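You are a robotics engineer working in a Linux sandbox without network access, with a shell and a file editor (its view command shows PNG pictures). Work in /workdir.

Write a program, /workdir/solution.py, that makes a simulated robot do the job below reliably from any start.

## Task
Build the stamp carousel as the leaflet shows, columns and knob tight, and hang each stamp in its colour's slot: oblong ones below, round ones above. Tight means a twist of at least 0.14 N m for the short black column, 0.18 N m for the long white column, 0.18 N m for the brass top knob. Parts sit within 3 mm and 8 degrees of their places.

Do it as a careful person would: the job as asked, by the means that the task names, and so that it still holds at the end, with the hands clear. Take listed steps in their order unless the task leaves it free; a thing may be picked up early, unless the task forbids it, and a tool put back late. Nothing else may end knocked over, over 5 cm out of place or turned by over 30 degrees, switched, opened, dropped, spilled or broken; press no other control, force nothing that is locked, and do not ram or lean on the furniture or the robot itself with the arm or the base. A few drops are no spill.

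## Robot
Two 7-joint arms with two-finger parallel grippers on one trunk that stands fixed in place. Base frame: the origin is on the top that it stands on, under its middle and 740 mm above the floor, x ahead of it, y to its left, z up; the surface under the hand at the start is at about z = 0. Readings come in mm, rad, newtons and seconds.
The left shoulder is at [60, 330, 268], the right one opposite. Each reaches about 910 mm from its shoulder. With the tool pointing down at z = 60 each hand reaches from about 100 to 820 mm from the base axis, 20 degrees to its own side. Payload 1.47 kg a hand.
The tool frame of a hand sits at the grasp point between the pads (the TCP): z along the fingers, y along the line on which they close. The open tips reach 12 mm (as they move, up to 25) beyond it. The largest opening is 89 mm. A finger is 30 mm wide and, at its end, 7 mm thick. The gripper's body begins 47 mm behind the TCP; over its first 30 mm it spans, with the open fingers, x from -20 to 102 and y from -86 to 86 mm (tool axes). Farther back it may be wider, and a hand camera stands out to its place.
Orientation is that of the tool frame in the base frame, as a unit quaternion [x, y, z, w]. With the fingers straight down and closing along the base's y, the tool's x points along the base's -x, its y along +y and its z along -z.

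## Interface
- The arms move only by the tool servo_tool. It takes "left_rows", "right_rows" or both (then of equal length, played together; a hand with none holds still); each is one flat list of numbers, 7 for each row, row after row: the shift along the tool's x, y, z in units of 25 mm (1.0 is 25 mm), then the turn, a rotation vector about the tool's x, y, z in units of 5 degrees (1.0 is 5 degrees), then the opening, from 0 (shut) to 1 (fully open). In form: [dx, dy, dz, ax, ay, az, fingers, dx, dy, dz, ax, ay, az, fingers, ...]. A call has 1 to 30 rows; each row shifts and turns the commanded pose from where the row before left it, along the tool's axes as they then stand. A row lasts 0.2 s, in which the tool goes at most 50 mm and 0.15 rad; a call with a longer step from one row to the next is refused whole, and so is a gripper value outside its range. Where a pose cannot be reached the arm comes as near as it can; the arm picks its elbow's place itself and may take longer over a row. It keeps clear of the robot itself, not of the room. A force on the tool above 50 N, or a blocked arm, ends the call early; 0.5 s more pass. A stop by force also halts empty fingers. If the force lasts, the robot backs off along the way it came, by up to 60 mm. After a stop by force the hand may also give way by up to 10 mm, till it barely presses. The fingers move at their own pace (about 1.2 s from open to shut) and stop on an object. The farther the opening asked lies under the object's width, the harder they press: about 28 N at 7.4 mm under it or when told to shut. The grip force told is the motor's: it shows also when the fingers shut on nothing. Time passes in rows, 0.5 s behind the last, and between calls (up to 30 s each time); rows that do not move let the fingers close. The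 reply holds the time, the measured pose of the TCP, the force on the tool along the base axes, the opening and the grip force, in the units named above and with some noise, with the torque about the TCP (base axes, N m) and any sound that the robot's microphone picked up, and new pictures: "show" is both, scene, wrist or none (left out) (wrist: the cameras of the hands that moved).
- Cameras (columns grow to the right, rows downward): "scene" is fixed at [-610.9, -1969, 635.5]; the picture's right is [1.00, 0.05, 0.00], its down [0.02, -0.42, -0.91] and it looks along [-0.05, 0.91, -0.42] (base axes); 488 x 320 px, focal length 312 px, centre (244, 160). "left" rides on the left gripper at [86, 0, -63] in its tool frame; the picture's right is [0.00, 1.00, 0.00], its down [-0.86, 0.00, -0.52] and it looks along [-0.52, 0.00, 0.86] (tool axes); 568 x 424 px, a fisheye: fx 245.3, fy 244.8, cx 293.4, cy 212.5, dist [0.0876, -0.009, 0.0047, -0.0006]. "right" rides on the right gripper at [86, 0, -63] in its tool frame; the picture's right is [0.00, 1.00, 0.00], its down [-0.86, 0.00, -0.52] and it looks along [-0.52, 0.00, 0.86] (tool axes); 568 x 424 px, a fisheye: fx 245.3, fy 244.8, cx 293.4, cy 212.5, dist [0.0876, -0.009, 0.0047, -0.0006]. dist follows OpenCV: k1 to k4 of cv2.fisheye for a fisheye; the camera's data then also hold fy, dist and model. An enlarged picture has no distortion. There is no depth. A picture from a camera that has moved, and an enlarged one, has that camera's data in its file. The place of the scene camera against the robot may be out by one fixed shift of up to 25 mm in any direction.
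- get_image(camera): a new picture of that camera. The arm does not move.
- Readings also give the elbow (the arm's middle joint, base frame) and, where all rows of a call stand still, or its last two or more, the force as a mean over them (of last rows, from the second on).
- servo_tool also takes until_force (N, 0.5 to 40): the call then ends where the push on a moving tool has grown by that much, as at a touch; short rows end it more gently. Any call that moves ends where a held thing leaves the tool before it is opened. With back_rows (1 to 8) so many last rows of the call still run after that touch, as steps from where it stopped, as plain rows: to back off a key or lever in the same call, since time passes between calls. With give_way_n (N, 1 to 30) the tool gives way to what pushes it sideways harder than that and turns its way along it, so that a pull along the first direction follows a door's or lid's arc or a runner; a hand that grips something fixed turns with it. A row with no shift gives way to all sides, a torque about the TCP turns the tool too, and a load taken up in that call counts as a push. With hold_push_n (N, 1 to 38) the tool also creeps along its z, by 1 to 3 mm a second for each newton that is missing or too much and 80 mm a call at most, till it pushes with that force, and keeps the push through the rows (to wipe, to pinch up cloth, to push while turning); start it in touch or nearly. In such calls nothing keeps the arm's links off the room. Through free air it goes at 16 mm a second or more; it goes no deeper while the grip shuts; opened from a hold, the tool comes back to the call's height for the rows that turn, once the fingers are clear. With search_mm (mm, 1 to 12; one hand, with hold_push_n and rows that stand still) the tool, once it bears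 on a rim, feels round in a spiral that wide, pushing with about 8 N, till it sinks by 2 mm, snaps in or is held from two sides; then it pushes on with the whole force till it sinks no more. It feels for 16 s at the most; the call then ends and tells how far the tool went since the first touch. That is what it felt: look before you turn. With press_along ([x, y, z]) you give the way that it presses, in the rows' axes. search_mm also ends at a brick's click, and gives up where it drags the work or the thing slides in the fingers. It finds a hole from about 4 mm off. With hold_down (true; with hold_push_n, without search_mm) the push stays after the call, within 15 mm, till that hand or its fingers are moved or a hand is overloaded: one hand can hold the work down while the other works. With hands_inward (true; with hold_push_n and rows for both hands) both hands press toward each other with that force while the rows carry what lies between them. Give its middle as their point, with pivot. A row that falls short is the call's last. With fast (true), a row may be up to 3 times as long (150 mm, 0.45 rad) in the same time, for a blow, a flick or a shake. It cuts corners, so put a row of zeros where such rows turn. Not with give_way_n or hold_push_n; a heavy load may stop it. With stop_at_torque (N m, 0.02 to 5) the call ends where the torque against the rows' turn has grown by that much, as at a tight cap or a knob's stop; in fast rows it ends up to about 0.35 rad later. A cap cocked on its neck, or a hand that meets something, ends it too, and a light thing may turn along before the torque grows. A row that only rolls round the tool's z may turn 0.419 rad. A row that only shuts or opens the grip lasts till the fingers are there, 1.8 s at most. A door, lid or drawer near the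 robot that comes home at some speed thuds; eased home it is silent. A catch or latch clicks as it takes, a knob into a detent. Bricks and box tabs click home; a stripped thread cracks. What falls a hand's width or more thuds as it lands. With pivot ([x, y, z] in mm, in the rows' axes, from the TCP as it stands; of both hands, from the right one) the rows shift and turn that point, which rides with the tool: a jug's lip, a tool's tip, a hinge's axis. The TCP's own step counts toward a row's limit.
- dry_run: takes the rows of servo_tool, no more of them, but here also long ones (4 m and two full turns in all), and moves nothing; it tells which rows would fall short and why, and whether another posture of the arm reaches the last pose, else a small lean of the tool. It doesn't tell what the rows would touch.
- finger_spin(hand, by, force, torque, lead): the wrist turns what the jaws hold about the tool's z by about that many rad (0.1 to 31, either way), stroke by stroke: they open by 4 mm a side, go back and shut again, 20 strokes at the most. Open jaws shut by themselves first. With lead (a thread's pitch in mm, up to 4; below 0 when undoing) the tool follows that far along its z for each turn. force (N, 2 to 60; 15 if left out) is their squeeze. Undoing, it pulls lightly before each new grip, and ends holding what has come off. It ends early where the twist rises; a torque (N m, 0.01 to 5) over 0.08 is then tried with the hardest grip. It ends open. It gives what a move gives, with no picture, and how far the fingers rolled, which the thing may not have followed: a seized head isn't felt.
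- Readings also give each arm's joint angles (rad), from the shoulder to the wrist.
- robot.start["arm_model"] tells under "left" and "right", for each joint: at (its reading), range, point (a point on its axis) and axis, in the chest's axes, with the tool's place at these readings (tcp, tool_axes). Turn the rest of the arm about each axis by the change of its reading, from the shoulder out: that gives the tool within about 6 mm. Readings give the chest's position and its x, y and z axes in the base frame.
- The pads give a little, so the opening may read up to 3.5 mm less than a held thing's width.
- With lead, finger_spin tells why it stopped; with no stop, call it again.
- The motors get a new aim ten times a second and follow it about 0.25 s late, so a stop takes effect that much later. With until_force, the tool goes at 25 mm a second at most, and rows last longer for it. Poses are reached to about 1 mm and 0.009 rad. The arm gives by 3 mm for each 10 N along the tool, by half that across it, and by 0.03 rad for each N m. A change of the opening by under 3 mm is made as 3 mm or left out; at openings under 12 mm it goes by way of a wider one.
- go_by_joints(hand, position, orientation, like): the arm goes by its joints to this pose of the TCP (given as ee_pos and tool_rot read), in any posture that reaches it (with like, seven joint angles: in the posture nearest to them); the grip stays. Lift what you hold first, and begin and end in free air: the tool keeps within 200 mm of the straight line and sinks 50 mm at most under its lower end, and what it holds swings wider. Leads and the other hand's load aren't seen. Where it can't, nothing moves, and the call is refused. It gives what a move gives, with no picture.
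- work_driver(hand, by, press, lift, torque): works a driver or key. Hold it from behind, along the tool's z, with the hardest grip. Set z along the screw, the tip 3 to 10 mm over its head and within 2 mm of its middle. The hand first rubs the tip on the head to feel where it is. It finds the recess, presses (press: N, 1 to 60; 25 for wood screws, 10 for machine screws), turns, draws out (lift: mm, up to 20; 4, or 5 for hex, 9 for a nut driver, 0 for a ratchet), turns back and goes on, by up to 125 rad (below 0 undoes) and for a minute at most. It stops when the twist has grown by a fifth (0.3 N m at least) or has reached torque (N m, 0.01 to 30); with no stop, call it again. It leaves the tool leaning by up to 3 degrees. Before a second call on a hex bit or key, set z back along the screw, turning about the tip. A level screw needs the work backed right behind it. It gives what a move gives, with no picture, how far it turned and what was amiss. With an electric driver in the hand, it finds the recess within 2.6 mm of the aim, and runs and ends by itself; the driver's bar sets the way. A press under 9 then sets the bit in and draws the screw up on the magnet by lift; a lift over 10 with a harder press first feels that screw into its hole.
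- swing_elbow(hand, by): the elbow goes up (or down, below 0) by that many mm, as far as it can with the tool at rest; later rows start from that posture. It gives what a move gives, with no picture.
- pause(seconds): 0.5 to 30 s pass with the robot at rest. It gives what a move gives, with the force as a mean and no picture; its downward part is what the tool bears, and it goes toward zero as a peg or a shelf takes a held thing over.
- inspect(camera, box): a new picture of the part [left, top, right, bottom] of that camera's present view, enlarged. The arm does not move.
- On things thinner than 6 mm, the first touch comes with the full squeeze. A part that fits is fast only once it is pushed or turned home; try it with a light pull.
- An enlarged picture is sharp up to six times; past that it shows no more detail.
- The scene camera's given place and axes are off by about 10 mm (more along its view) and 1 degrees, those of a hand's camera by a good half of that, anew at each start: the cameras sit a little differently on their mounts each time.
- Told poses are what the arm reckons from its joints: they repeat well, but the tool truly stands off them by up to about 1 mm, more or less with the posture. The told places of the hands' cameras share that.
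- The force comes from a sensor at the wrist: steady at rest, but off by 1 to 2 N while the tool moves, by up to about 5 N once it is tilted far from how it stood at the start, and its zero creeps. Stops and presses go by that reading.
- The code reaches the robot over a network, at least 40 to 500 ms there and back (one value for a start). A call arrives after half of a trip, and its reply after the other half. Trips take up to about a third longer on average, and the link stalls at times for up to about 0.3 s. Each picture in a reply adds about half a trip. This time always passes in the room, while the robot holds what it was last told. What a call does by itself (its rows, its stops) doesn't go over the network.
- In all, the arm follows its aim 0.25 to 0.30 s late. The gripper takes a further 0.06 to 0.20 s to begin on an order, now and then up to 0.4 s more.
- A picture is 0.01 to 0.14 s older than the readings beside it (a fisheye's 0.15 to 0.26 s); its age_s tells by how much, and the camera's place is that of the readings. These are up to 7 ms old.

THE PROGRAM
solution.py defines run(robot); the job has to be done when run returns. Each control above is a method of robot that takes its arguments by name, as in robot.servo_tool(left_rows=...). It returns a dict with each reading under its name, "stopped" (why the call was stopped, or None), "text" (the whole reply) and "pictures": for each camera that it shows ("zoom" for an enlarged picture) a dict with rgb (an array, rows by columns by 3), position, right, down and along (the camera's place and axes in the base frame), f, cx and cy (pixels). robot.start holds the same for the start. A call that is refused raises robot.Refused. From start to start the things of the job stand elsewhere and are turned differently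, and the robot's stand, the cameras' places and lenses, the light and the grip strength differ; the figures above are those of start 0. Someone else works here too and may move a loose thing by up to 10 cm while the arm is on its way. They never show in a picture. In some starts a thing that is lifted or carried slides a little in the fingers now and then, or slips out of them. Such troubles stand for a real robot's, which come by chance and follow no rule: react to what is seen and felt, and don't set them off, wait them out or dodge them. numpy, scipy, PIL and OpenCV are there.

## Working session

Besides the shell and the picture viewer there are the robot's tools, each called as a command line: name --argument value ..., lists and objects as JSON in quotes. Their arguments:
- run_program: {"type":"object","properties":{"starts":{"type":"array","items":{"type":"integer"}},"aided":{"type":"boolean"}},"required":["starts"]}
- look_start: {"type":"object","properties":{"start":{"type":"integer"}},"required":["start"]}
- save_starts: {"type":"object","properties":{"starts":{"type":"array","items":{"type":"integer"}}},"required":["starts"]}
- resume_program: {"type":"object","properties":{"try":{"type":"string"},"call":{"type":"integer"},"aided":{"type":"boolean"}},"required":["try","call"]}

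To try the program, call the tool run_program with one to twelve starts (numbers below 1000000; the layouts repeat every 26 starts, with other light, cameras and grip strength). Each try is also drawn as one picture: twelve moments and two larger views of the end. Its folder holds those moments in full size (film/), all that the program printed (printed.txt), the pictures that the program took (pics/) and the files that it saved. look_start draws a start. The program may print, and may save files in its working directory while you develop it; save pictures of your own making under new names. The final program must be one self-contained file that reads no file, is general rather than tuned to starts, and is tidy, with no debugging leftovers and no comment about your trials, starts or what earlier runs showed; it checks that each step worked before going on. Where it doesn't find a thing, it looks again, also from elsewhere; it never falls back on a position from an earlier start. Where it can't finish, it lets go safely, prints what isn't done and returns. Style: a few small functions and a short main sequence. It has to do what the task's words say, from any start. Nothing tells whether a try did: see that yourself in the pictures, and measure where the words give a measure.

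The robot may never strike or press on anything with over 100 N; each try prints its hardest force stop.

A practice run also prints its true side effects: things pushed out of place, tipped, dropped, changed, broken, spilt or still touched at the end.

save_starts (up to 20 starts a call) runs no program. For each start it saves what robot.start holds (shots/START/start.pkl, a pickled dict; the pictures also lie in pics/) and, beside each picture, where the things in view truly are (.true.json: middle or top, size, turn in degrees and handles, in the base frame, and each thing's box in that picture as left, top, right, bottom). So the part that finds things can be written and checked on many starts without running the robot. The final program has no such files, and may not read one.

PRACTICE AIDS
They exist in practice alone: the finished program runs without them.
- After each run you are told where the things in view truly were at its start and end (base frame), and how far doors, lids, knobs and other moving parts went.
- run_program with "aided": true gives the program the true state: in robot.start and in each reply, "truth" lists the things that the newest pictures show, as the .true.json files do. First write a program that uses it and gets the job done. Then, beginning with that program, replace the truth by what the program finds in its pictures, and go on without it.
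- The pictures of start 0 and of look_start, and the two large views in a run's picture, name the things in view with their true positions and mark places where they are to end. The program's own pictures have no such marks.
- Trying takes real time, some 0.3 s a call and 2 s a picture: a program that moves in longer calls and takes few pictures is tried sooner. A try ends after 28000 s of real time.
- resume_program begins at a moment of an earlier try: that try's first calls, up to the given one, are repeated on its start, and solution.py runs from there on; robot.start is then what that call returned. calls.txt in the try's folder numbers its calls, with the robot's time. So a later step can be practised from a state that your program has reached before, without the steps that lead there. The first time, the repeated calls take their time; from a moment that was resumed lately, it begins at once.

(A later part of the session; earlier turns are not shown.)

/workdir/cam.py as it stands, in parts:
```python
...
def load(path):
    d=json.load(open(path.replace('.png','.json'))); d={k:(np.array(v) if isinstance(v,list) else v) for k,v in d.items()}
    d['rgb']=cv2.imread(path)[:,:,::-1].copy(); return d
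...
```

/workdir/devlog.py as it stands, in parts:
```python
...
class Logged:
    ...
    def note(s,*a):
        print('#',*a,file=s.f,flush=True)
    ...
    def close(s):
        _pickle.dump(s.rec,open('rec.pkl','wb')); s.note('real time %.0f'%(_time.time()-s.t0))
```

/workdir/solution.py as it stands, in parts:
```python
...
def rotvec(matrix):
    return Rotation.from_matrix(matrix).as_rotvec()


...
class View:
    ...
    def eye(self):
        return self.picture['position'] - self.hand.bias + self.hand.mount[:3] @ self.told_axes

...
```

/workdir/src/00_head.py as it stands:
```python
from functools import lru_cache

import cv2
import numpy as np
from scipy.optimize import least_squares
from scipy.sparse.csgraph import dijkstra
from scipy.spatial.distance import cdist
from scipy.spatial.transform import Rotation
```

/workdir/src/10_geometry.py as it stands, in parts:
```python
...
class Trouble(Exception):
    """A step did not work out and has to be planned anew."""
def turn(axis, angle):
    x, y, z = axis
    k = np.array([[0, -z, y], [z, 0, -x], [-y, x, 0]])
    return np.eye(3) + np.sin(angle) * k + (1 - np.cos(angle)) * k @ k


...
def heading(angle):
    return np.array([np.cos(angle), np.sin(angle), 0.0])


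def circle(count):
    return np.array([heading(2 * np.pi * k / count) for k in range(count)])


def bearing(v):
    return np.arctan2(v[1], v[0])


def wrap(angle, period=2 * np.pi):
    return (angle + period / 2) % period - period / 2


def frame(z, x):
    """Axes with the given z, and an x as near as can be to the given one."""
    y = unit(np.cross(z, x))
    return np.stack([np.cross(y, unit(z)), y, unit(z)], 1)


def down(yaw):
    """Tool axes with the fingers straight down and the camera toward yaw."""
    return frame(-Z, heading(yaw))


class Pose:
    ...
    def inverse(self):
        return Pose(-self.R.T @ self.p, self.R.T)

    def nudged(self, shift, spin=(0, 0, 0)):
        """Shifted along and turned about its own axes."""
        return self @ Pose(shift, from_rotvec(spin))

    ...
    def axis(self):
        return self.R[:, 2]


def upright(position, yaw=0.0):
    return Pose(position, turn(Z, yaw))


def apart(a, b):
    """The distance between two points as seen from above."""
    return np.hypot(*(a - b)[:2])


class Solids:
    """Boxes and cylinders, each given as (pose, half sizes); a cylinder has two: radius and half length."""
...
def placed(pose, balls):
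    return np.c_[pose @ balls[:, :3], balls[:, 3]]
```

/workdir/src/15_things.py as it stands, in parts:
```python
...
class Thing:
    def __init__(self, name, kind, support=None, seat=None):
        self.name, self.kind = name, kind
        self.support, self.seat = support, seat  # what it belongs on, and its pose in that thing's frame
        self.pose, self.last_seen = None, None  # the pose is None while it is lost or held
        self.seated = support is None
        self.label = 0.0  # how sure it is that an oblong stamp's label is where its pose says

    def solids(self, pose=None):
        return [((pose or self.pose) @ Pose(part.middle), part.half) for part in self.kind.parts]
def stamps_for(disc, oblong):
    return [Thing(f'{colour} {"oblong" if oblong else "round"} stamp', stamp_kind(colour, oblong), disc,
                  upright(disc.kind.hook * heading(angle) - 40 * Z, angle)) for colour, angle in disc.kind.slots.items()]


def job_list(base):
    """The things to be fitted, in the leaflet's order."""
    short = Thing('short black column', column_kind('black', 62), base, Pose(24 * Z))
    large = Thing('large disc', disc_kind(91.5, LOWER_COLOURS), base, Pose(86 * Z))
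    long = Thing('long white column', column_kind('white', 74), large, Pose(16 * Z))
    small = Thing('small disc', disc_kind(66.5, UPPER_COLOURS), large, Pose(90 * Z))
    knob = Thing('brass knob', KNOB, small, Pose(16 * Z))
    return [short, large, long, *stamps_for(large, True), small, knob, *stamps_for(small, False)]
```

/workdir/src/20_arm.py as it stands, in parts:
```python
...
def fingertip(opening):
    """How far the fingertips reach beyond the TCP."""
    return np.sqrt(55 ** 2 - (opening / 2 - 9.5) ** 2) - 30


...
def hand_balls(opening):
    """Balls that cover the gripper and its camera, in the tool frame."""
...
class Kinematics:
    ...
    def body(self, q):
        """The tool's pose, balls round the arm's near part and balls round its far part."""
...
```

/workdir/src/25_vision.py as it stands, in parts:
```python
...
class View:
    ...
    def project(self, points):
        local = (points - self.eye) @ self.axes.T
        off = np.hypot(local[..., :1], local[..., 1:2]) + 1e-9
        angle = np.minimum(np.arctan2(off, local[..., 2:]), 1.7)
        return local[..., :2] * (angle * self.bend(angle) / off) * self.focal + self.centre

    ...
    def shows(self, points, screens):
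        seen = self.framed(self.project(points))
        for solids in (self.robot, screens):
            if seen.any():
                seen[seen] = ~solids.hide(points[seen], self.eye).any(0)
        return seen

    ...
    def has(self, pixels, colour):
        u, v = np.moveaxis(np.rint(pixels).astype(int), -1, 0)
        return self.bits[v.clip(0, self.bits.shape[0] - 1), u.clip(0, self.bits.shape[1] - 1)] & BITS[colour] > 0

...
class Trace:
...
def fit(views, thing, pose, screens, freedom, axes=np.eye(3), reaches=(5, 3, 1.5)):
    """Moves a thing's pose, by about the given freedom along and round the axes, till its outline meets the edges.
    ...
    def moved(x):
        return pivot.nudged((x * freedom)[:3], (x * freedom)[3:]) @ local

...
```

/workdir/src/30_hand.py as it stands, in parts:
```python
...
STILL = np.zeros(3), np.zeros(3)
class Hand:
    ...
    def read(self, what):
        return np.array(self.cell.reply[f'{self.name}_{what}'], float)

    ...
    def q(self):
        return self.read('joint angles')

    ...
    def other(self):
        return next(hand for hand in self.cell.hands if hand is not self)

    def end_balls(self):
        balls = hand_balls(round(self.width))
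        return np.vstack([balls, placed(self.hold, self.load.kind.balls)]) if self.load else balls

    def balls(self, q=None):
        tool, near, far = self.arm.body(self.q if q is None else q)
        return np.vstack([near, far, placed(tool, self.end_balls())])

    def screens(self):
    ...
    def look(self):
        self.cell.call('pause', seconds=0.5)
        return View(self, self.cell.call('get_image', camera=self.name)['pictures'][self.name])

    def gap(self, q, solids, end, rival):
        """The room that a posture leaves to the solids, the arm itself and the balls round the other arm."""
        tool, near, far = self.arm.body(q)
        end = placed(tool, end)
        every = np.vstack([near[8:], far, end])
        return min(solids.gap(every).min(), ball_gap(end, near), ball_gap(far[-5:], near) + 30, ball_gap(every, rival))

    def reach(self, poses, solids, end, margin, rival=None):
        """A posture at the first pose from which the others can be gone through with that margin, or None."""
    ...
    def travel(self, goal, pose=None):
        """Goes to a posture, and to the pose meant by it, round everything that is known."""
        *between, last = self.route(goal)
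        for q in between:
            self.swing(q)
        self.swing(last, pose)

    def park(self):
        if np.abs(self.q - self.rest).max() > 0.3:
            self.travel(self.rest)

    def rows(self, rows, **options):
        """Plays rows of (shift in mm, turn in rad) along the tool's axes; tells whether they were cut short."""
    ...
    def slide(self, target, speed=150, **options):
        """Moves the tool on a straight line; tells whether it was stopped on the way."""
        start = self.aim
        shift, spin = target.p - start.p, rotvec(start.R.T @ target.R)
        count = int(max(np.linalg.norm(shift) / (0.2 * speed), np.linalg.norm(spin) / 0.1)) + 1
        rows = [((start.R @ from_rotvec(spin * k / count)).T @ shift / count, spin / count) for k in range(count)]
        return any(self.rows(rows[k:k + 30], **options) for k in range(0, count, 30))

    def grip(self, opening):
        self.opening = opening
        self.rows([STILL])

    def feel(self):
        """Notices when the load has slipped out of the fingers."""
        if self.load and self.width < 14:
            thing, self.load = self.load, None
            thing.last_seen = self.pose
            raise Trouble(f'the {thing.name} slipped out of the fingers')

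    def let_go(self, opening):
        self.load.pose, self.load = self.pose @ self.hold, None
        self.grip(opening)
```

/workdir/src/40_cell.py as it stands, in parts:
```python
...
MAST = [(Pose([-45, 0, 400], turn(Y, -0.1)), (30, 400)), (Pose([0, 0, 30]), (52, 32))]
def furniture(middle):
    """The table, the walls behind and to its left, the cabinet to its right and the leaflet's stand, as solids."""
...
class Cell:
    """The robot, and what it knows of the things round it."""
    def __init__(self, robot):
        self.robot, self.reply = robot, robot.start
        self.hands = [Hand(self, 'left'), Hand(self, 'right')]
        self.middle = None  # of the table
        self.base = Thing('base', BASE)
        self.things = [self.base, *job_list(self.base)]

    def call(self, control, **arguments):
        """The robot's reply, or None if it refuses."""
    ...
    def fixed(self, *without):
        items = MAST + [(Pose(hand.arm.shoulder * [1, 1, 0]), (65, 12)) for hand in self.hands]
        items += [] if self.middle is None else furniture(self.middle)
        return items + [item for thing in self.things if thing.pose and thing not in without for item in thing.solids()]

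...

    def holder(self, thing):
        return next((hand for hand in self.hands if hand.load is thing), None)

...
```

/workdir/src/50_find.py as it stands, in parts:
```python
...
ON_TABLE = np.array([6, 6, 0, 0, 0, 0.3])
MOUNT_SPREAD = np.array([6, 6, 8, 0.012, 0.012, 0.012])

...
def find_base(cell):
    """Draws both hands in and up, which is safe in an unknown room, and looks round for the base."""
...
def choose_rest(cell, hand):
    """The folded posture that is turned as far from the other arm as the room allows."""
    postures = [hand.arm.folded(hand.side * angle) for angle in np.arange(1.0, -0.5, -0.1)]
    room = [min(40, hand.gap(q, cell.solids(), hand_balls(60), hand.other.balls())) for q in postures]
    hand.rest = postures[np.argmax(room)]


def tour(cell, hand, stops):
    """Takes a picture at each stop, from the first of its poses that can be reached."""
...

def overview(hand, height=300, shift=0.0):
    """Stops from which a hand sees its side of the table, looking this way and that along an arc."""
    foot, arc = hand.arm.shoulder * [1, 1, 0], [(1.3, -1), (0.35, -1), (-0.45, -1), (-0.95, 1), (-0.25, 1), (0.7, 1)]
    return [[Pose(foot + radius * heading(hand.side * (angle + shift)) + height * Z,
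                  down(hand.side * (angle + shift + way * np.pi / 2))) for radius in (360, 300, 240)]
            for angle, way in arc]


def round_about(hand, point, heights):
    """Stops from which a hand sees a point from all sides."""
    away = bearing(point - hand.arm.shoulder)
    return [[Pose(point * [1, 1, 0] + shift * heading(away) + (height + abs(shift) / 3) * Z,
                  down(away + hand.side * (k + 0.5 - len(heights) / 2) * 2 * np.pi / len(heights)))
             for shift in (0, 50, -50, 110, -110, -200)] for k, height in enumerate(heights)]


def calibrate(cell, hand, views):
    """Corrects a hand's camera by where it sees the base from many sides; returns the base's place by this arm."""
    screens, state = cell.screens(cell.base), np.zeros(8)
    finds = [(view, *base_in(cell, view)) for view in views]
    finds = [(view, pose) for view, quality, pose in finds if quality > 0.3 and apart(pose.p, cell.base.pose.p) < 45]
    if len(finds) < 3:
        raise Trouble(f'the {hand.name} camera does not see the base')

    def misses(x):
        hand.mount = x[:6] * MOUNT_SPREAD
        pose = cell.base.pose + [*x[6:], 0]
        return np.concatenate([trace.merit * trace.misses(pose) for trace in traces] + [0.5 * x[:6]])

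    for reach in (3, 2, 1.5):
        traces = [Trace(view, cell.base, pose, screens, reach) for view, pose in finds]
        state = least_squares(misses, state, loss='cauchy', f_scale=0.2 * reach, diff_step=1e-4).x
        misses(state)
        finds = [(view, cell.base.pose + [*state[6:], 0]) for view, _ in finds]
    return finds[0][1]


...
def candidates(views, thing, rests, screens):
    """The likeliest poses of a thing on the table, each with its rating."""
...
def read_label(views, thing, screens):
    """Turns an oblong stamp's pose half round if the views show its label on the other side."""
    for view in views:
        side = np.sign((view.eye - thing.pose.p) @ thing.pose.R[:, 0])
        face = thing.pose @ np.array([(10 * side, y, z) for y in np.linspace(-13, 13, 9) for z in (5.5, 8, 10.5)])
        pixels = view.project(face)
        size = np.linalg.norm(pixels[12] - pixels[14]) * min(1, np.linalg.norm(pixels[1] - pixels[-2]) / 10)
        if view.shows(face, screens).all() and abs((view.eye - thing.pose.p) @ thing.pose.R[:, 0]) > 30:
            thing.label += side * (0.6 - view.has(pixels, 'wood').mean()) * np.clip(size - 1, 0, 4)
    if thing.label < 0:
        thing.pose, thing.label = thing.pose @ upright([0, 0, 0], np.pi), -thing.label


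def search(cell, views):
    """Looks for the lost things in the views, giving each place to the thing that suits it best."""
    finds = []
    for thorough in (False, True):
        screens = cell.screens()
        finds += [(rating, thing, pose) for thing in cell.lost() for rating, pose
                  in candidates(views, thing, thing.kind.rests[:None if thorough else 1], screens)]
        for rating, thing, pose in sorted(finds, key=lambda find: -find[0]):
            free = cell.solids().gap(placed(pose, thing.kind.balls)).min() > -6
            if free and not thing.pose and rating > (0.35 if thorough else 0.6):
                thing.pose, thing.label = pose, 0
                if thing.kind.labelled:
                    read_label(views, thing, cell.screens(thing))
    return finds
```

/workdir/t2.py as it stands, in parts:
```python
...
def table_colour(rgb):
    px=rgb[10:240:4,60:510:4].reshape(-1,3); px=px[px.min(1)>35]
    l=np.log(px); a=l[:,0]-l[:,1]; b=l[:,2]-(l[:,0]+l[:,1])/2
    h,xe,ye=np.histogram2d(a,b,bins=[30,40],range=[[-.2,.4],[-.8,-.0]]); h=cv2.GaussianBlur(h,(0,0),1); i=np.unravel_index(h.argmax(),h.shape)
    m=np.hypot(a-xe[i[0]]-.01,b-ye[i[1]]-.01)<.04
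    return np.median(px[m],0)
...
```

View /workdir/v/b.png

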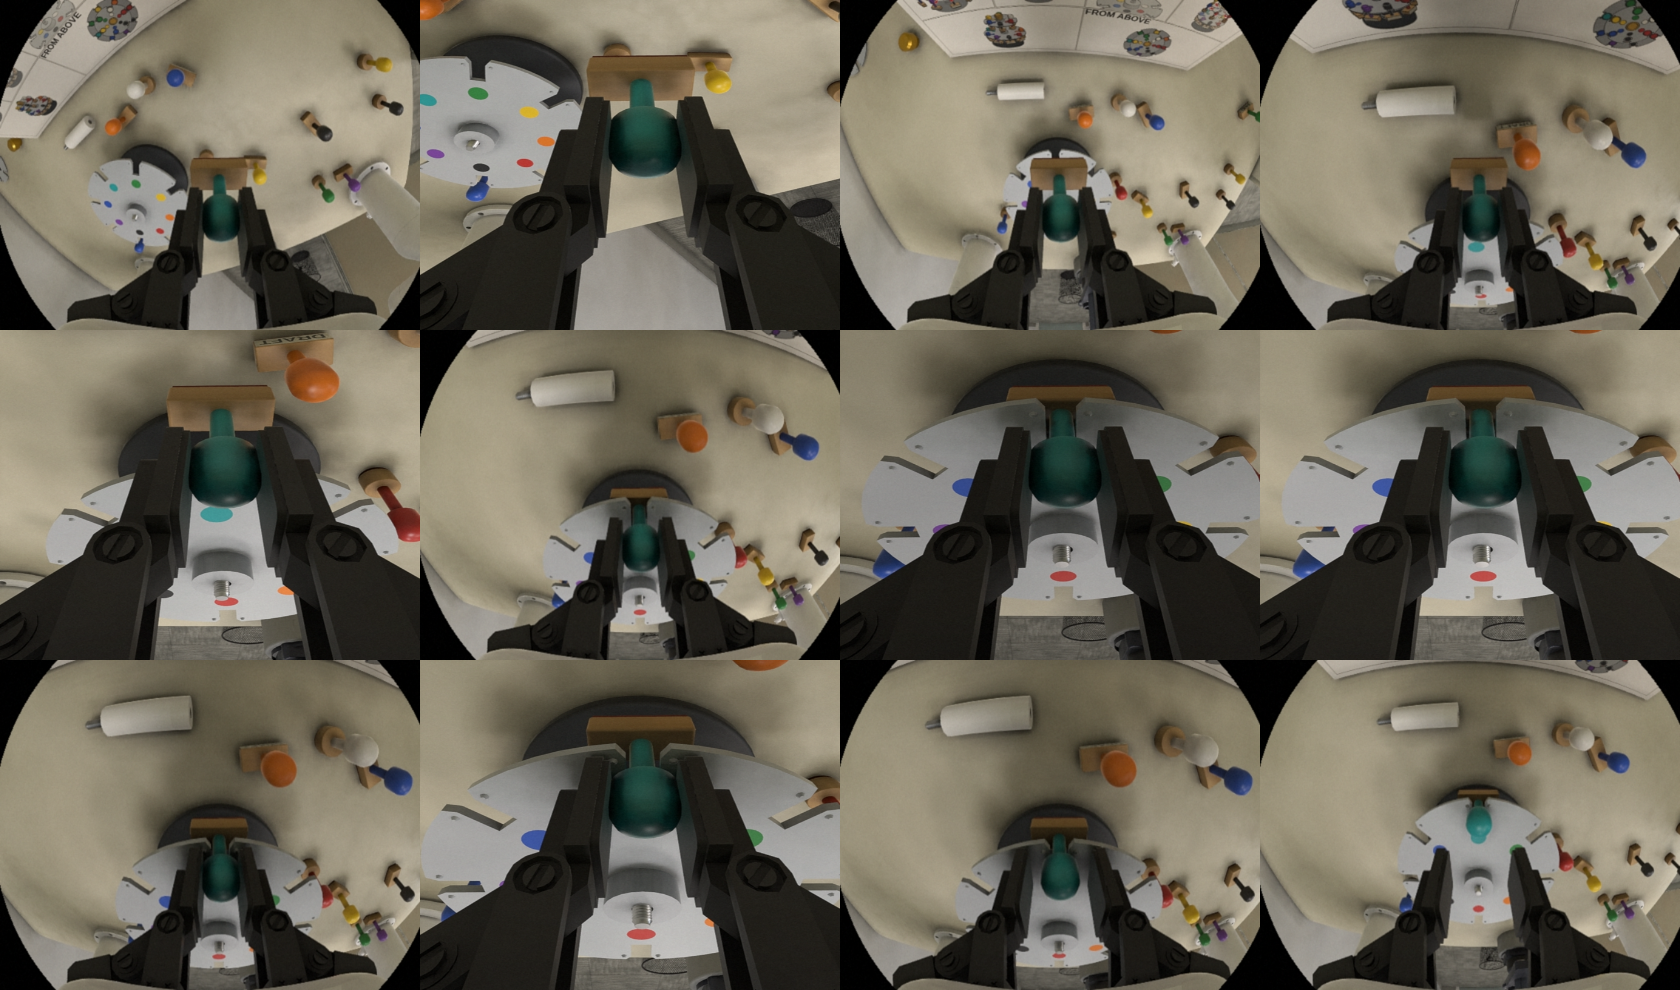

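```bash
cd /workdir && python3 - <<'E'
import re
def sub(f,a,b):
    s=open(f).read(); assert s.count(a)==1,(f,a,s.count(a)); open(f,'w').write(s.replace(a,b))
sub('src/00_head.py','from functools import lru_cache\n','from functools import lru_cache\nfrom itertools import product\n')
sub('src/15_things.py','''    def __init__(self, name, kind, support=None, seat=None):
        self.name, self.kind = name, kind
        self.support, self.seat = support, seat  # what it belongs on, and its pose in that thing's frame
        self.pose, self.last_seen = None, None  # the pose is None while it is lost or held
        self.seated = support is None
        self.label = 0.0  # how sure it is that an oblong stamp's label is where its pose says

''','''    def __init__(self, name, kind, support=None, seat=Pose(), twist=0.0, keyed=False):
        self.name, self.kind = name, kind
        self.support, self.seat = support, seat  # what it belongs on, and its pose in that thing's frame
        self.twist, self.keyed = twist, keyed  # the twist that it must hold, and whether it must face a given way
        self.hangs = seat.p[2] < 0
        self.pose, self.last_seen = None, None  # the pose is None while it is lost or held
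        self.seated, self.tight = support is None, not twist
        self.label = 0.0  # how sure it is that an oblong stamp's label is where its pose says

    @property
    def place(self):
        return self.support.pose @ self.seat

    @property
    def mounted(self):
        """Whether it is on the carousel, well seated or not."""
        return self.pose.p[2] > 22.5

    def rests_on(self, other):
        return self is other or bool(self.support and self.support.rests_on(other))

''')
sub('src/15_things.py','''upright(disc.kind.hook * heading(angle) - 40 * Z, angle)) for colour, angle in disc.kind.slots.items()]''',
'''upright(disc.kind.hook * heading(angle) - 40 * Z, angle), keyed=oblong)
            for colour, angle in disc.kind.slots.items()]''')
sub('src/15_things.py',"base, Pose(24 * Z))","base, Pose(24 * Z), twist=0.14)")
sub('src/15_things.py',"large, Pose(16 * Z))","large, Pose(16 * Z), twist=0.18)")
sub('src/15_things.py',"large, Pose(90 * Z))","large, Pose(90 * Z), keyed=True)")
sub('src/15_things.py',"small, Pose(16 * Z))","small, Pose(16 * Z), twist=0.18)")
sub('src/30_hand.py','''    def balls(self, q=None):
        tool, near, far = self.arm.body(self.q if q is None else q)
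        return np.vstack([near, far, placed(tool, self.end_balls())])
''','''    def balls(self, q=None, end=None):
        tool, near, far = self.arm.body(self.q if q is None else q)
        return np.vstack([near, far, placed(tool, self.end_balls() if end is None else end)])
''')
sub('src/30_hand.py','''    def grip(self, opening):
''','''    def withdraw(self, distance):
        self.slide(self.aim.nudged([0, 0, -distance]))

    def grip(self, opening):
''')
sub('src/30_hand.py','''            thing.last_seen = self.pose
''','''            thing.last_seen = self.pose @ self.hold
''')
sub('src/30_hand.py','''    def let_go(self, opening):
        self.load.pose, self.load = self.pose @ self.hold, None
        self.grip(opening)
''','''    def close_on(self, thing, pose, width):
        """Shuts the fingers on a thing, which they centre between them."""
        self.grip(0)
        if not width - 5 < self.width < width + 3:
            raise Trouble(f'the fingers did not close well on the {thing.name}')
        hold = self.pose.inverse() @ pose
        self.load, self.hold = thing, hold - Y * (hold @ [0, 0, thing.kind.tips])[1]
        thing.pose, thing.last_seen = None, pose

    def give_up_load(self):
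        thing, self.load = self.load, None
        thing.pose = thing.last_seen = self.pose @ self.hold
''')
sub('src/40_cell.py','''        self.things = [self.base, *job_list(self.base)]
''','''        self.things = [self.base, *job_list(self.base)]
        self.shaken = False  # whether the carousel may have been moved
''')
sub('src/40_cell.py','''        items = MAST + [(Pose(hand.arm.shoulder * [1, 1, 0]), (65, 12)) for hand in self.hands]
        items += [] if self.middle is None else furniture(self.middle)
''','''        items = [] if self.middle is None else furniture(self.middle)
        items += MAST + [(Pose(hand.arm.shoulder * [1, 1, 0]), (65, 12)) for hand in self.hands]
''')
s=open('src/40_cell.py').read()
s=s[:s.index('    def holder')]+'''    def nearest_hands(self, point):
        return sorted(self.hands, key=lambda hand: apart(hand.arm.shoulder, point))

    def carrier(self):
        return next((hand for hand in self.hands if hand.load), None)

    def lost(self):
        return [thing for thing in self.things if not thing.pose and all(hand.load is not thing for hand in self.hands)]

    def loose(self):
        return [thing for thing in self.things if thing.pose and not thing.seated]

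    def seated(self):
        return [thing for thing in self.things if thing.seated]

    def move_carousel(self, part, pose):
        """Takes a part's new pose: the whole carousel shifts with it, and what rests on it turns with it."""
        change, shift = pose @ part.pose.inverse(), pose.p - part.pose.p
        for thing in self.seated():
            thing.pose = change @ thing.pose if thing.rests_on(part) else thing.pose + shift


'''
open('src/40_cell.py','w').write(s)
s=open('src/50_find.py').read()
s=s[:s.index('def search(')]+'''def search(cell, views, lowest):
    """Looks for the lost things in the views, giving each place to the thing that suits it best."""
    finds = []
    for thorough in (False, True):
        screens = cell.screens()
        finds += [(rating, thing, pose) for thing in cell.lost() for rating, pose
                  in candidates(views, thing, thing.kind.rests[:None if thorough else 1], screens)]
        for rating, thing, pose in sorted(finds, key=lambda find: -find[0]):
            free = cell.solids().gap(placed(pose, thing.kind.balls)).min() > -6
            if free and not thing.pose and rating > (lowest if thorough else 0.6):
                thing.pose, thing.label = pose, 0
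                read_label(views, thing, cell.screens(thing))
    return finds


def survey(cell):
    """Finds the base, corrects both cameras by it and finds the loose things."""
    find_base(cell)
    views, places = [], []
    for hand in cell.hands:
        choose_rest(cell, hand)
    for hand in cell.hands:
        hand.other.park()
        own = tour(cell, hand, overview(hand) + round_about(hand, cell.middle, (60, 170, 60, 170)))
        places.append(calibrate(cell, hand, own))
        views += own
    cell.base.pose, cell.middle = places[0], places[0].p
    cell.hands[1].bias = places[1].p - places[0].p
    search(cell, views, LIKELY)


def locate(cell, thing):
    """Looks for a lost thing: round where it was last, then all over the table, then under the carousel."""
    near = (thing.last_seen or cell.base.pose).p
    first, second = cell.nearest_hands(near)
    shift, views = RANDOM.uniform(-0.25, 0.25), []
    for hand, stops, lowest in [(first, round_about(first, near, [max(170, near[2] + 130)] * 4), SURE),
                                (first, overview(first, shift), SURE), (second, overview(second, shift), SURE),
                                (first, round_carousel(cell, first), LIKELY)]:
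        hand.other.park()
        views += tour(cell, hand, stops)
        if not find_on_carousel(cell, views, thing):
            search(cell, views, lowest)
        if thing.pose:
            return
    raise Trouble(f'the {thing.name} is nowhere to be seen')


def find_carousel(cell):
    """Rises clear of wherever the carousel may now be, and finds it again by its uppermost disc or its base."""
    part = [thing for thing in cell.seated() if thing.kind.radius > 50][-1]
    height = max(thing.pose.p[2] + thing.kind.height for thing in cell.seated()) + 120
    for hand in cell.hands:
        hand.slide(hand.aim + max(0, height - hand.aim.p[2]) * Z)
    hand = next(hand for hand in cell.nearest_hands(part.pose.p) if not hand.load)
    hand.other.park()
    views = tour(cell, hand, round_about(hand, part.pose.p, [height] * 4))
    finds = candidates(views, part, [Pose(part.pose.p * Z)], cell.screens(*cell.seated()))
    rating, pose = max(finds, key=lambda find: find[0], default=(0, None))
    if rating < 0.2:
        raise Trouble('the carousel is nowhere to be seen')
    cell.move_carousel(part, pose)
    cell.shaken = False


# ---------------------------------------------------------------- checking by sight

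SEEN = 0.3  # the least share of a thing's outline that a close view has to bear out
IN_HAND = np.array([4, 0.3, 4, 0.01, 0.15, 0.03])
IN_SLOT = np.array([4, 1.5, 0.5, 0.03, 0.05, 0.2])
ON_STUD = np.array([2, 2, 0, 0, 0, 0.08])
ON_THREAD = np.array([0.7, 0.7, 3, 0.01, 0.01, 0])


def missing(cell, views, thing):
    """Whether the views show the spot where a thing should be, but not its colour."""
    main, screens = thing.kind.main, cell.screens(thing)
    probes = thing.pose @ main.probes
    hits = np.concatenate([view.has(view.project(probes), main.colour)[view.shows(probes, screens)] for view in views])
    return len(hits) > 15 and hits.mean() < 0.2


def lose(thing):
    thing.pose, thing.last_seen, thing.seated = None, thing.pose, False


def review(cell, view):
    """Follows up those loose things that the view shows to have been moved."""
    gone = [thing for thing in cell.loose() if apart(thing.pose.p, view.eye) < 300 and missing(cell, [view], thing)]
    for thing in gone:
        lose(thing)
    if gone:
        search(cell, [view], SURE)
    for thing in gone:
        thing.pose = thing.pose or thing.last_seen


def check_target(cell, view, thing, limit):
    """Corrects the pose of the thing about to be taken, and calls the pick off if it is not as it was."""
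    before = thing.pose
    thing.pose, quality = fit([view], thing, before, cell.screens(thing), ON_TABLE)
    thing.label = min(thing.label, 1)
    read_label([view], thing, cell.screens(thing))
    if quality < SEEN:
        thing.pose = before
        lose(thing)
        search(cell, [view], SURE)
    if quality < SEEN or apart(thing.pose.p, before.p) > limit or thing.pose.R[:, 0] @ before.R[:, 0] < 0.95:
        raise Trouble(f'the {thing.name} is not where it was')


def check_hold(cell, view, hand):
    """Corrects the hold if the load has slid or swung in the fingers."""
    tool, screens = hand.pose, cell.screens(hand.load)
    pose, quality = fit([view], hand.load, tool @ hand.hold, screens, IN_HAND, tool.R)
    hold = tool.inverse() @ pose
    ends = np.outer([0, hand.load.kind.height], Z)
    if quality > SEEN and np.linalg.norm(hold @ ends - hand.hold @ ends, axis=1).max() > 2.5:
        hand.hold = hold


def check_carousel(cell, views, part):
    """Corrects the carousel's pose by one of its discs or its base."""
    pose, quality = fit(views, part, part.pose, cell.screens(part), 1.5 * ON_STUD)
    if quality < SEEN:
        cell.shaken = True
        raise Trouble(f'the {part.name} is not where it was')
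    cell.move_carousel(part, pose)


def find_on_carousel(cell, views, thing):
    """Looks for a thing that was let go at its place, and notes whether it sits right. Tells whether it is there."""
    if not (thing.last_seen and thing.support.seated) or np.linalg.norm(thing.last_seen.p - thing.place.p) > 40:
        return False
    place, freedom = thing.place, IN_SLOT if thing.hangs else ON_THREAD if thing.twist else ON_STUD
    guess = upright([*(thing.last_seen if thing.hangs else place).p[:2], place.p[2]], thing.last_seen.yaw)
    pose, quality = fit(views, thing, guess, cell.screens(thing), freedom, place.R)
    if quality < SEEN:
        return False
    if freedom is ON_STUD:
        cell.move_carousel(cell.base, cell.base.pose + (pose.p - place.p))
    turned_right = not thing.keyed or abs(wrap(pose.yaw - place.yaw)) < np.radians(5)
    thing.seated = thing.tight and turned_right and np.linalg.norm(pose.p - thing.place.p) < 2.5
    thing.pose = upright(thing.place.p, pose.yaw) if thing.seated else pose
    return True


'''
s=s.replace('''def overview(hand, height=300, shift=0.0):''','''def overview(hand, shift=0.0):''').replace("+ height * Z,\n                  down(hand.side * (angle + shift","+ 300 * Z,\n                  down(hand.side * (angle + shift")
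s=s.replace('''def calibrate(''','''def round_carousel(cell, hand):
    """Stops from which a hand sees the carousel from the side, and the table under it."""
    return [[Pose(cell.base.pose.p + 170 * way + 170 * Z, down(bearing(way) + angle)) for angle in (0, 0.5, -0.5)]
            for way in circle(5)]


def calibrate(''')
s=s.replace("    for view in views:\n        side =","    for view in views if thing.kind.labelled else ():\n        side =")
s=s.replace("MOUNT_SPREAD =","SURE, LIKELY = 0.5, 0.35  # ratings of finds\nRANDOM = np.random.default_rng(0)\nMOUNT_SPREAD =",1)
open('src/50_find.py','w').write(s)
E
cat > src/60_plan.py <<'E'
# ---------------------------------------------------------------- planning

ANGLES = np.radians(sorted(range(-165, 181, 15), key=abs))
LEANS, TILTS = (0, 0.26, -0.26, 0.49, -0.49), (0, 0.2, -0.2, 0.38, -0.38)
CARRY = 85  # the height at which fingers and loads pass over the things on the table
# What a grasp is asked for, in turn: that it leads on to the seat, its margin, and the play beside each finger.
ANY_GRASP = [(False, 12, 9), (False, 6, 6), (False, 2, 4)]
BEST_GRASP = [(True, 12, 9), (True, 6, 6), *ANY_GRASP[:2], (True, 2, 4), ANY_GRASP[2]]


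class Pick:
    """How a hand goes about taking a thing."""

    def __init__(self, hand, thing, tool, width, play):
        self.hand, self.thing, self.width, self.opening = hand, thing, width, round(width + 2 * play)
        self.hold = tool.inverse() @ thing.pose
        top = (placed(thing.pose, thing.kind.balls) @ [0, 0, 1, 1]).max()
        self.back = max(top + 20, CARRY) - (tool @ [0, 0, fingertip(width)])[2]
        self.posture = None

    def tool(self, share=0.0):
        """The tool's pose at the thing as it now lies, or that share of the way back to where it hovers."""
        return (self.thing.pose @ self.hold.inverse()).nudged([0, 0, -share * self.back])


def at_tips(point, axes, width):
    """The tool's pose when its fingertips, shut on that width, are at the point."""
    return Pose(point, axes).nudged([0, 0, -fingertip(width)])


def grasps(hand, thing, play):
    """Tool poses that take hold of a thing, each with the width closed on; the handiest come first."""
    kind, pose = thing.kind, thing.pose
    if pose.axis[2] > 0.9:
        wish = pose.yaw if kind.labelled else bearing(pose.p - hand.arm.shoulder)
        for lean, angle in product(LEANS[:1 if thing.mounted else None], ANGLES):
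            height = kind.tips + 15 * abs(np.sin(lean))
            if height < kind.height - 5:
                yield at_tips(pose @ [0, 0, height], down(wish + angle) @ turn(Y, lean), kind.width), kind.width
        return
    for lean, tilt, way, at in product(LEANS, TILTS[:1 if kind.labelled else None], (-1, 1), kind.sides):
        axes, middle = down(bearing(way * pose.axis)) @ turn(X, tilt) @ turn(Y, lean), pose @ [0, 0, at]
        width = np.ptp(kind.parts[0].corners @ pose.R.T @ axes[:, 1])
        depth = middle[2] - 1.5 - (width / 2 + play + 7) * abs(np.sin(tilt)) - 15 * abs(np.sin(lean))
        if depth > 2:
            yield at_tips(middle - depth * axes[:, 2] / axes[2, 2], axes, width), width


def can_be_offered(hold):
    """Whether the load is held from the side, with its top away from the camera and free for the other hand."""
    return hold.axis[0] < -0.8


def plan_pick(cell, thing, demands, extra=()):
    solids = Solids(cell.fixed(thing, thing.mounted and thing.support) + list(extra))
    for (leads_on, margin, play), hand in product(demands, cell.nearest_hands(thing.pose.p)):
        for tool, width in grasps(hand, thing, play):
            pick = Pick(hand, thing, tool, width, play)
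            way = [pick.tool(1), pick.tool(0.5), tool, tool + CARRY * Z]
            pick.posture = hand.reach(way, solids, hand_balls(pick.opening), margin)
            if pick.posture is None:
                continue
            if not leads_on or can_be_offered(pick.hold) or plan_seat(cell, hand, thing, pick.hold):
                return pick
    return None


def crowds(cell, thing):
    """Whether a thing stands where the stamps go in, or could not be taken once the carousel is built."""
    distance, base = apart(thing.pose.p, cell.base.pose.p), cell.base.pose
    if thing.mounted or distance > 220:
        return False
    if thing.pose.axis[2] > 0.9 and distance < max(140, 110 + thing.kind.radius):
        return True
    return not plan_pick(cell, thing, ANY_GRASP[1:2], [(base + 78 * Z, (97, 36)), (base + 168 * Z, (68, 55))])


def choose_pick(cell, thing):
    """The pick of that thing, or of one that has to be put aside first."""
    others = sorted([other for other in cell.loose() if other is not thing and not other.mounted],
                    key=lambda other: apart(other.pose.p, thing.pose.p))
    crowding = [other for other in others if thing is not cell.things[1] and crowds(cell, other)]
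    hemming = [other for other in others if apart(other.pose.p, thing.pose.p) < 130 + other.kind.radius]
    for choice in [*crowding, thing, *hemming]:
        pick = plan_pick(cell, choice, BEST_GRASP if choice is thing else ANY_GRASP)
        if pick:
            return pick
    raise Trouble(f'no hand gets at the {thing.name}')


def tool_for(spot, rest, hold, yaw):
    """The tool's pose, facing that way, for its load to rest so at the spot."""
    tool = rest @ hold.inverse()
    return upright(spot, yaw - tool.yaw) @ tool


def seating_tool(thing, hold, yaw):
    return thing.place @ hold.inverse() if thing.keyed else tool_for(thing.place.p, Pose(), hold, yaw)


def way_in(thing):
    """The shifts from its place by which a thing comes to it, the farthest first."""
    out = thing.place.R[:, 0]
    return [48 * out + 45 * Z, 35 * out + 14 * Z, 14 * Z] if thing.hangs else [50 * Z]


def plan_seat(cell, hand, thing, hold):
    """The posture and pose from which a hand can seat a thing that it holds so, or None."""
    if -hold.axis[2] < np.cos(0.08 if thing.twist else 0.3):
        return None
    wish = thing.place.yaw if thing.hangs else bearing(thing.place.p - hand.arm.shoulder)
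    solids, end = cell.solids(thing, thing.support), hand_balls(thing.kind.width + 9)
    for angle in ANGLES[:1 if thing.keyed else 13]:
        tool = seating_tool(thing, hold, wish + angle)
        way = [tool + shift for shift in way_in(thing)] + [tool]
        if thing.twist:
            way += [tool.nudged([0, 0, 0], [0, 0, roll]) for roll in (1, 2, 1, 0, -1, -2)]
        posture = hand.reach(way, solids, end, 5 if thing.hangs else 8)
        if posture is not None:
            return posture, way[0]
    return None


def plan_handover(cell, giver):
    """The postures in which one hand offers its load and the other comes for it; low, and over a clear spot."""
    solids, axes = cell.solids(), frame(np.array([0, -giver.side, -1]), np.array([0, giver.side, -1]))
    spots = np.array(list(product((250, 330, 410), range(-200, 201, 50), (170, 230, 300))))
    costs = [spot[2] + abs(spot[1]) / 4 - min(200, apart(spot, cell.base.pose.p)) for spot in spots]
    for spot in spots[np.argsort(costs)]:
        offer = Pose(spot, axes)
        first = giver.reach([offer, offer.nudged([0, 0, -60])], solids, giver.end_balls(), 25)
        if first is not None:
            tool, rival = taking_tool(giver.load, offer @ giver.hold), giver.balls(first, hand_balls(26)) - [0, 0, 0, 23]
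            second = giver.other.reach([tool.nudged([0, 0, -75]), tool], solids, hand_balls(46), 25, rival)
            if second is not None:
                return offer, first, second
    raise Trouble('there is no room for the hands to meet')


def taking_tool(thing, pose):
    return at_tips(pose @ [0, 0, thing.kind.tips], frame(-pose.axis, X), thing.kind.width)


def plan_set_down(cell, hand):
    """The posture above, and the tool's pose at, a roomy spot on the table; best one that both arms reach."""
    kind, rest, radius, enough = hand.load.kind, Pose(), hand.load.kind.radius, 50
    if hand.hold.axis[2] > -0.7:
        rest = hand.load.last_seen - hand.load.last_seen @ [0, 0, kind.height / 2] * [1, 1, 0]
        radius, enough = kind.height / 2, 100
    spots = cell.middle + np.mgrid[-175:176:25, -500:501:25, 0:1].reshape(3, -1).T
    room = Solids(cell.fixed()[1:] + [(cell.base.pose, (135, 50))]).gap(np.c_[spots + 8 * Z, np.full(len(spots), radius)])
    reaches = cdist(spots[:, :2], [other.arm.shoulder[:2] for other in cell.hands])
    costs = (4 * (np.abs(reaches - 445) - 175).clip(0).sum(1) - 6 * room.clip(None, enough)
             + np.linalg.norm(spots - hand.pose.p, axis=1) / 4 + RANDOM.uniform(0, 40, len(spots)))
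    order, solids, end = np.argsort(costs), cell.solids(), np.vstack([hand_balls(round(hand.width + 14)), hand.end_balls()])
    for spot, angle in product(spots[order[room[order] > 8]][:60], np.radians([0, 45, -45, 90, -90, 135, -135])):
        tool = tool_for(spot, rest, hand.hold, bearing(spot - hand.arm.shoulder) + angle)
        posture = hand.reach([tool + CARRY * Z, tool + CARRY / 2 * Z, tool + 2 * Z], solids, end, 8)
        if posture is not None:
            return posture, tool
    raise Trouble(f'there is no room to put the {hand.load.name} down')


E
cat > src/70_steps.py <<'E'
# ---------------------------------------------------------------- the steps of the job

PITCH = 1.25


def take(cell, pick):
    """Takes hold of a thing and, unless it is on its thread, lifts it clear."""
    hand, thing, mounted = pick.hand, pick.thing, pick.thing.mounted
    hand.other.park()
    hand.grip(pick.opening)
    hand.travel(pick.posture, pick.tool(1))
    view = hand.look()
    check_target(cell, view, thing, 8)
    review(cell, view)
    hand.slide(pick.tool(1))
    if hand.slide(pick.tool(), until_force=3):
        raise Trouble(f'the fingers touched something on their way to the {thing.name}')
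    check_target(cell, hand.look(), thing, 4)
    if apart(pick.tool().p, hand.pose.p) > 1.2:
        hand.slide(hand.aim + (pick.tool().p - hand.pose.p) * [1, 1, 0])
    hand.close_on(thing, thing.pose, pick.width)
    if mounted and thing.twist:
        tighten(cell, hand)
        return check_seat(cell, hand, thing)
    tool = hand.aim
    for shift in way_in(thing)[::-1] if mounted else [CARRY * Z]:
        hand.slide(tool + shift, speed=40 if mounted else 120)


def hand_over(cell, giver):
    """Passes a thing that was picked up lying to the other hand, which takes it along its axis."""
    taker, thing = giver.other, giver.load
    taker.park()
    offer, first, second = plan_handover(cell, giver)
    giver.travel(first, offer)
    check_hold(cell, giver.look(), giver)
    pose = giver.pose @ giver.hold
    tool = taking_tool(thing, pose)
    taker.grip(thing.kind.width + 20)
    taker.travel(second, tool.nudged([0, 0, -75]))
    if taker.slide(tool, until_force=4):
        raise Trouble(f'the fingers touched something on their way to the {thing.name}')
    giver.feel()
    taker.close_on(thing, pose, thing.kind.width)
    giver.load = None
    giver.grip(giver.width + 22)
    giver.withdraw(60)
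    giver.park()


def set_down(cell, hand):
    thing = hand.load
    hand.other.park()
    posture, tool = plan_set_down(cell, hand)
    hand.travel(posture, tool + CARRY * Z)
    view, rest = hand.look(), tool @ hand.hold
    check_hold(cell, view, hand)
    review(cell, view)
    tool = rest @ hand.hold.inverse()
    hand.slide(tool + CARRY * Z)
    if hand.slide(tool + 8 * Z, until_force=3):
        raise Trouble(f'something is in the way of the {thing.name}')
    hand.slide(tool - 4 * Z, speed=10, until_force=3)
    hand.give_up_load()
    thing.pose = rest
    hand.grip(hand.width + 14)
    hand.withdraw(CARRY)


def seat(cell, hand, posture, above):
    """Brings the load to its place on the carousel and fits it there."""
    thing = hand.load
    hand.other.park()
    hand.travel(posture, above)
    view = hand.look()
    check_hold(cell, view, hand)
    if thing.hangs or thing.twist:
        check_carousel(cell, [view], thing.support)
    if plan_seat(cell, hand, thing, hand.hold):
        tool = seating_tool(thing, hand.hold, above.yaw)
        hand.slide(tool + way_in(thing)[0])
        (hang if thing.hangs else screw_on if thing.twist else slip_on)(cell, hand, tool)
        check_seat(cell, hand, thing)


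def misfit(cell, hand):
    cell.shaken = True
    return Trouble(f'the {hand.load.name} does not go into its place')


def feel_for_stud(hand):
    hand.rows([STILL] * 3, hold_push_n=10, search_mm=5, press_along=(hand.pose.R.T @ -Z).tolist())


def slip_on(cell, hand, tool):
    """Lowers a disc over the stud of its column."""
    touched = hand.slide(tool - 5 * Z, speed=15, until_force=3)
    if hand.pose.p[2] > tool.p[2] + 4:
        feel_for_stud(hand)
    if not touched or hand.pose.p[2] > tool.p[2] + 10:
        raise misfit(cell, hand)
    hand.give_up_load()
    hand.grip(hand.width + 14)


def screw_on(cell, hand, tool):
    """Feels the stud's top beside the hole, and knows that the stud is in the hole when the part sinks under that."""
    beside = tool.nudged([0, 6, 0])
    hand.slide(beside + 22 * Z, until_force=3)
    if not hand.slide(beside, speed=10, until_force=3):
        raise misfit(cell, hand)
    top = hand.pose.p[2]
    hand.slide(hand.aim + 4 * Z)
    hand.slide(tool + (top + 4 - tool.p[2]) * Z)
    hand.slide(hand.aim - 13 * Z, speed=8, until_force=3)
    if hand.pose.p[2] > top - 2.5:
        feel_for_stud(hand)
    if hand.pose.p[2] > top - 2.5:
        raise misfit(cell, hand)
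    tighten(cell, hand)


def tighten(cell, hand):
    """Spins the part home, and then tries it with the full grip for the twist that it holds."""
    thing = hand.load
    hand.give_up_load()
    for _ in range(5):
        reply = cell.call('finger_spin', hand=hand.name, by=31, force=15, torque=thing.twist + 0.08, lead=PITCH)
        hand.aim, hand.opening = hand.pose, hand.width
        if reply and reply['stopped'] and twist_held(hand, thing.twist + 0.06) > thing.twist + 0.02:
            thing.tight = True
            return
    raise Trouble(f'the {thing.name} does not get tight')


def twist_held(hand, enough):
    """Turns the part on by small steps till it resists enough; returns the greatest twist felt."""
    opening, idle, twists = hand.opening, hand.read('ft_torque')[2], [0]
    sense = 1 if hand.q[6] < 2.5 else 0
    hand.slide(hand.aim.nudged([0, 0, 0], [0, 0, 0.5 * (sense - 1)]))
    hand.grip(0)
    while max(twists) < enough and len(twists) < 7:
        hand.rows([(np.zeros(3), 0.05 * Z), STILL, STILL])
        twists.append(hand.read('ft_torque')[2] - idle)
    hand.grip(opening)
    return max(twists)


def hang(cell, hand, tool):
    """Slides a stamp's neck in to the end of its slot, and lowers its head onto the disc."""
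    out, (above, mouth, inside) = hand.load.place.R[:, 0], way_in(hand.load)
    if hand.slide(tool + mouth, until_force=3):
        raise misfit(cell, hand)
    if not hand.slide(tool + inside + 4 * out, until_force=3):
        if hand.slide(tool + inside - out, speed=6, until_force=2.5):
            hand.slide(hand.aim + 0.5 * out)
    if (hand.pose.p - tool.p) @ out > 3.5:
        hand.slide(tool + mouth, speed=40)
        hand.slide(tool + above)
        raise misfit(cell, hand)
    hand.slide(hand.aim - inside - 1.5 * Z, speed=12, until_force=2)
    hand.give_up_load()
    hand.grip(31)


def check_seat(cell, hand, thing):
    """Looks at a thing that was just let go at its place, and draws the hand back."""
    view = hand.look()
    hand.withdraw(thing.kind.height - thing.kind.tips + 30)
    if thing.hangs or thing.twist:
        check_carousel(cell, [view], thing.support)
    if not find_on_carousel(cell, [view], thing):
        lose(thing)
    if not thing.seated:
        raise Trouble(f'the {thing.name} does not sit right')


def check_all(cell):
    """Looks the finished carousel over from all sides for stamps that are no longer in their slots."""
    hand = cell.nearest_hands(cell.base.pose.p)[-1]
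    hand.other.park()
    views = tour(cell, hand, round_about(hand, cell.base.pose.p, [280] * 4))
    for disc in {thing.support for thing in cell.things if thing.hangs}:
        check_carousel(cell, views, disc)
    for thing in cell.things:
        if thing.hangs and missing(cell, views, thing):
            lose(thing)


E
cat > src/80_main.py <<'E'
# ---------------------------------------------------------------- the job

def advance(cell, thing):
    """Takes the next step toward having that thing seated."""
    hand = cell.carrier()
    if cell.shaken:
        find_carousel(cell)
    elif not hand and not thing.pose:
        locate(cell, thing)
    elif not hand:
        take(cell, choose_pick(cell, thing))
    elif hand.load is thing and can_be_offered(hand.hold):
        hand_over(cell, hand)
    else:
        plan = hand.load is thing and plan_seat(cell, hand, thing, hand.hold)
        seat(cell, hand, *plan) if plan else set_down(cell, hand)


def back_off(cell):
    """Draws the hands back from whatever went wrong, the empty one first."""
    for hand in sorted(cell.hands, key=lambda hand: bool(hand.load)):
        if hand.rest is not None and np.abs(hand.q - hand.rest).max() > 0.3:
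            if not hand.load and hand.opening == 0:
                hand.grip(hand.width + 14)
            hand.withdraw(40)


def attempt(cell, step, *arguments):
    """Runs a step; tells whether it went without trouble."""
    try:
        step(cell, *arguments)
        return True
    except Trouble as trouble:
        print(f'Trying again: {trouble}.')
        return step is not back_off and attempt(cell, back_off) and False


def build(cell):
    """Seats the things in their order, till all are there at a last look or one cannot be seated."""
    for _ in range(3):
        for thing in cell.things:
            for _ in range(24):
                if not thing.seated:
                    attempt(cell, advance, thing)
            if not thing.seated:
                return
        if cell.shaken:
            attempt(cell, find_carousel)
        if attempt(cell, check_all) and all(thing.seated for thing in cell.things):
            return


def leave(cell):
    if cell.carrier():
        set_down(cell, cell.carrier())
    for hand in cell.hands:
        hand.park()


def run(robot):
    cell = Cell(robot)
    if any(attempt(cell, survey) for _ in range(3)):
        build(cell)
        any(attempt(cell, leave) for _ in range(3))
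    left = [thing.name for thing in cell.things if not thing.seated]
    print('Not done: ' + ', '.join(left) if left else 'The carousel is built and all stamps hang in their slots.')
E
python3 -c "from lib import *" && echo ok
```

```text
ok
```

```bash
cd /workdir && cat > body.py <<'E'
import builtins as _b
_states={}
def _P(p): return None if p is None else (p.p.tolist(),p.R.tolist())
def _U(p): return None if p is None else Pose(p[0],np.array(p[1]))
def dump(c):
    return dict(middle=c.middle.tolist(),shaken=c.shaken,
      things=[(_P(t.pose),_P(t.last_seen),bool(t.seated),bool(t.tight),float(t.label)) for t in c.things],
      hands=[(h.bias.tolist(),h.mount.tolist(),h.table_colour.tolist(),_P(h.aim),float(h.opening),h.load and c.things.index(h.load),_P(h.hold),h.rest.tolist()) for h in c.hands])
def undump(c,s):
    c.middle=np.array(s['middle']); c.shaken=s['shaken']
    for t,(a,b,d,e,f) in zip(c.things,s['things']): t.pose,t.last_seen,t.seated,t.tight,t.label=_U(a),_U(b),d,e,f
    for h,(a,b,tc,d,e,f,g,i) in zip(c.hands,s['hands']):
        h.bias,h.mount,h.table_colour,h.aim,h.opening,h.load,h.hold,h.rest=np.array(a),np.array(b),np.float32(tc),_U(d),e,f and c.things[f],_U(g),np.array(i)
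def _hook(robot):
    G=globals(); note=robot.note; quiet=[0]
    def step(name,text):
        f=G[name]
        def g(*a):
            note('==',name,text(*a)); return f(*a)
        G[name]=g
    step('take',lambda c,p:f'{p.thing.name} {p.hand.name} at {p.thing.pose.p} open {p.opening} hold axis {p.hold.axis.round(2).tolist()} d {np.degrees(p.hold.inverse().yaw):.0f}')
    for n in('hand_over','set_down','seat'): step(n,lambda c,h,*a:f'{h.load.name} {h.name}')
    step('locate',lambda c,t:t.name); step('check_seat',lambda c,h,t:t.name)
    for n in('find_carousel','check_all','leave','back_off'): step(n,lambda c:'')
    for n in('candidates','base_in'):
        def hush(*a,f=G[n]):
            quiet[0]+=1
            try: return f(*a)
            finally: quiet[0]-=1
        G[n]=hush
    f0=fit
    def fit_(views,thing,pose,screens,freedom,axes=np.eye(3),**k):
        p,q=f0(views,thing,pose,screens,freedom,axes,**k)
        if not quiet[0]:
            m=thing.kind.main.middle
            note(f'fit {_sys._getframe(1).f_code.co_name} {thing.name} q{q:.2f} d{(p@m-pose@m)@axes} w{np.degrees(rotvec(p.R@pose.R.T)@axes)} at{p.p}')
            _states[robot.n,len(_states)]=('fit',_sys._getframe(1).f_code.co_name,thing.name,_P(pose),_P(p),q,robot.npic,dump(views[0].hand.cell))
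        return p,q
    G['fit']=fit_
    s0=search
    def search_(cell,views,lowest):
        lost=cell.lost(); finds=s0(cell,views,lowest)
        for t in lost: note('search',t.name,'LOST' if not t.pose else f'{t.pose.p} ax{t.pose.axis} yaw {np.degrees(t.pose.yaw):.0f} lab {t.label:.1f}',' '.join('%.2f%s'%(r,'*' if t.pose and apart(p.p,t.pose.p)<1e-6 else '') for r,th,p in sorted(finds,key=lambda f:-f[0]) if th is t))
        return finds
    G['search']=search_
    a0=advance
    def advance_(cell,thing):
        _states[robot.n]=dump(cell); note('STATE',robot.n); t0=_time.process_time()
        if thing.name==STOP: raise SystemExit
        a0(cell,thing)
    G['advance']=advance_
    def print_(*a): _b.print(f'[{robot.n}]',*a); note('!!',*a)
    G['print']=print_
_run=run
def run(robot):
    if STATE: robot.start=dict(START,**robot.start)
    robot=Logged(robot); _hook(robot)
    if STATE: globals()['survey']=lambda cell:undump(cell,STATE)
    try: _run(robot)
    except SystemExit: pass
    finally: robot.close(); _pickle.dump(_states,open('states.pkl','wb'))
E
cat > bx.py <<'E'
import sys,glob,pickle,json
# usage: bx.py [stop=NAME] [run=RUN call=N]
o=dict(a.split('=') for a in sys.argv[1:])
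src=''.join(open(f).read() for f in sorted(glob.glob('src/*.py')))
if 'final' in o: open('solution.py','w').write(src); sys.exit()
state=start=None
if 'run' in o:
    d=sorted(glob.glob('runs/'+o['run']))[-1]; state=pickle.load(open(d+'/states.pkl','rb'))[int(o['call'])]
    s=pickle.load(open(d+'/rec.pkl','rb'))[0][2]; start=json.loads(json.dumps({k:s[k] for k in('arm_model','chest position')},default=lambda a:a.tolist()))
open('solution.py','w').write(src+open('devlog.py').read()+f'STOP={o.get("stop")!r}\nSTATE={state!r}\nSTART={start!r}\n'+open('body.py').read())
E
python3 bx.py "stop=short black column" && python3 -c "import solution" && wc -l solution.py
```

```text
1674 solution.py
```

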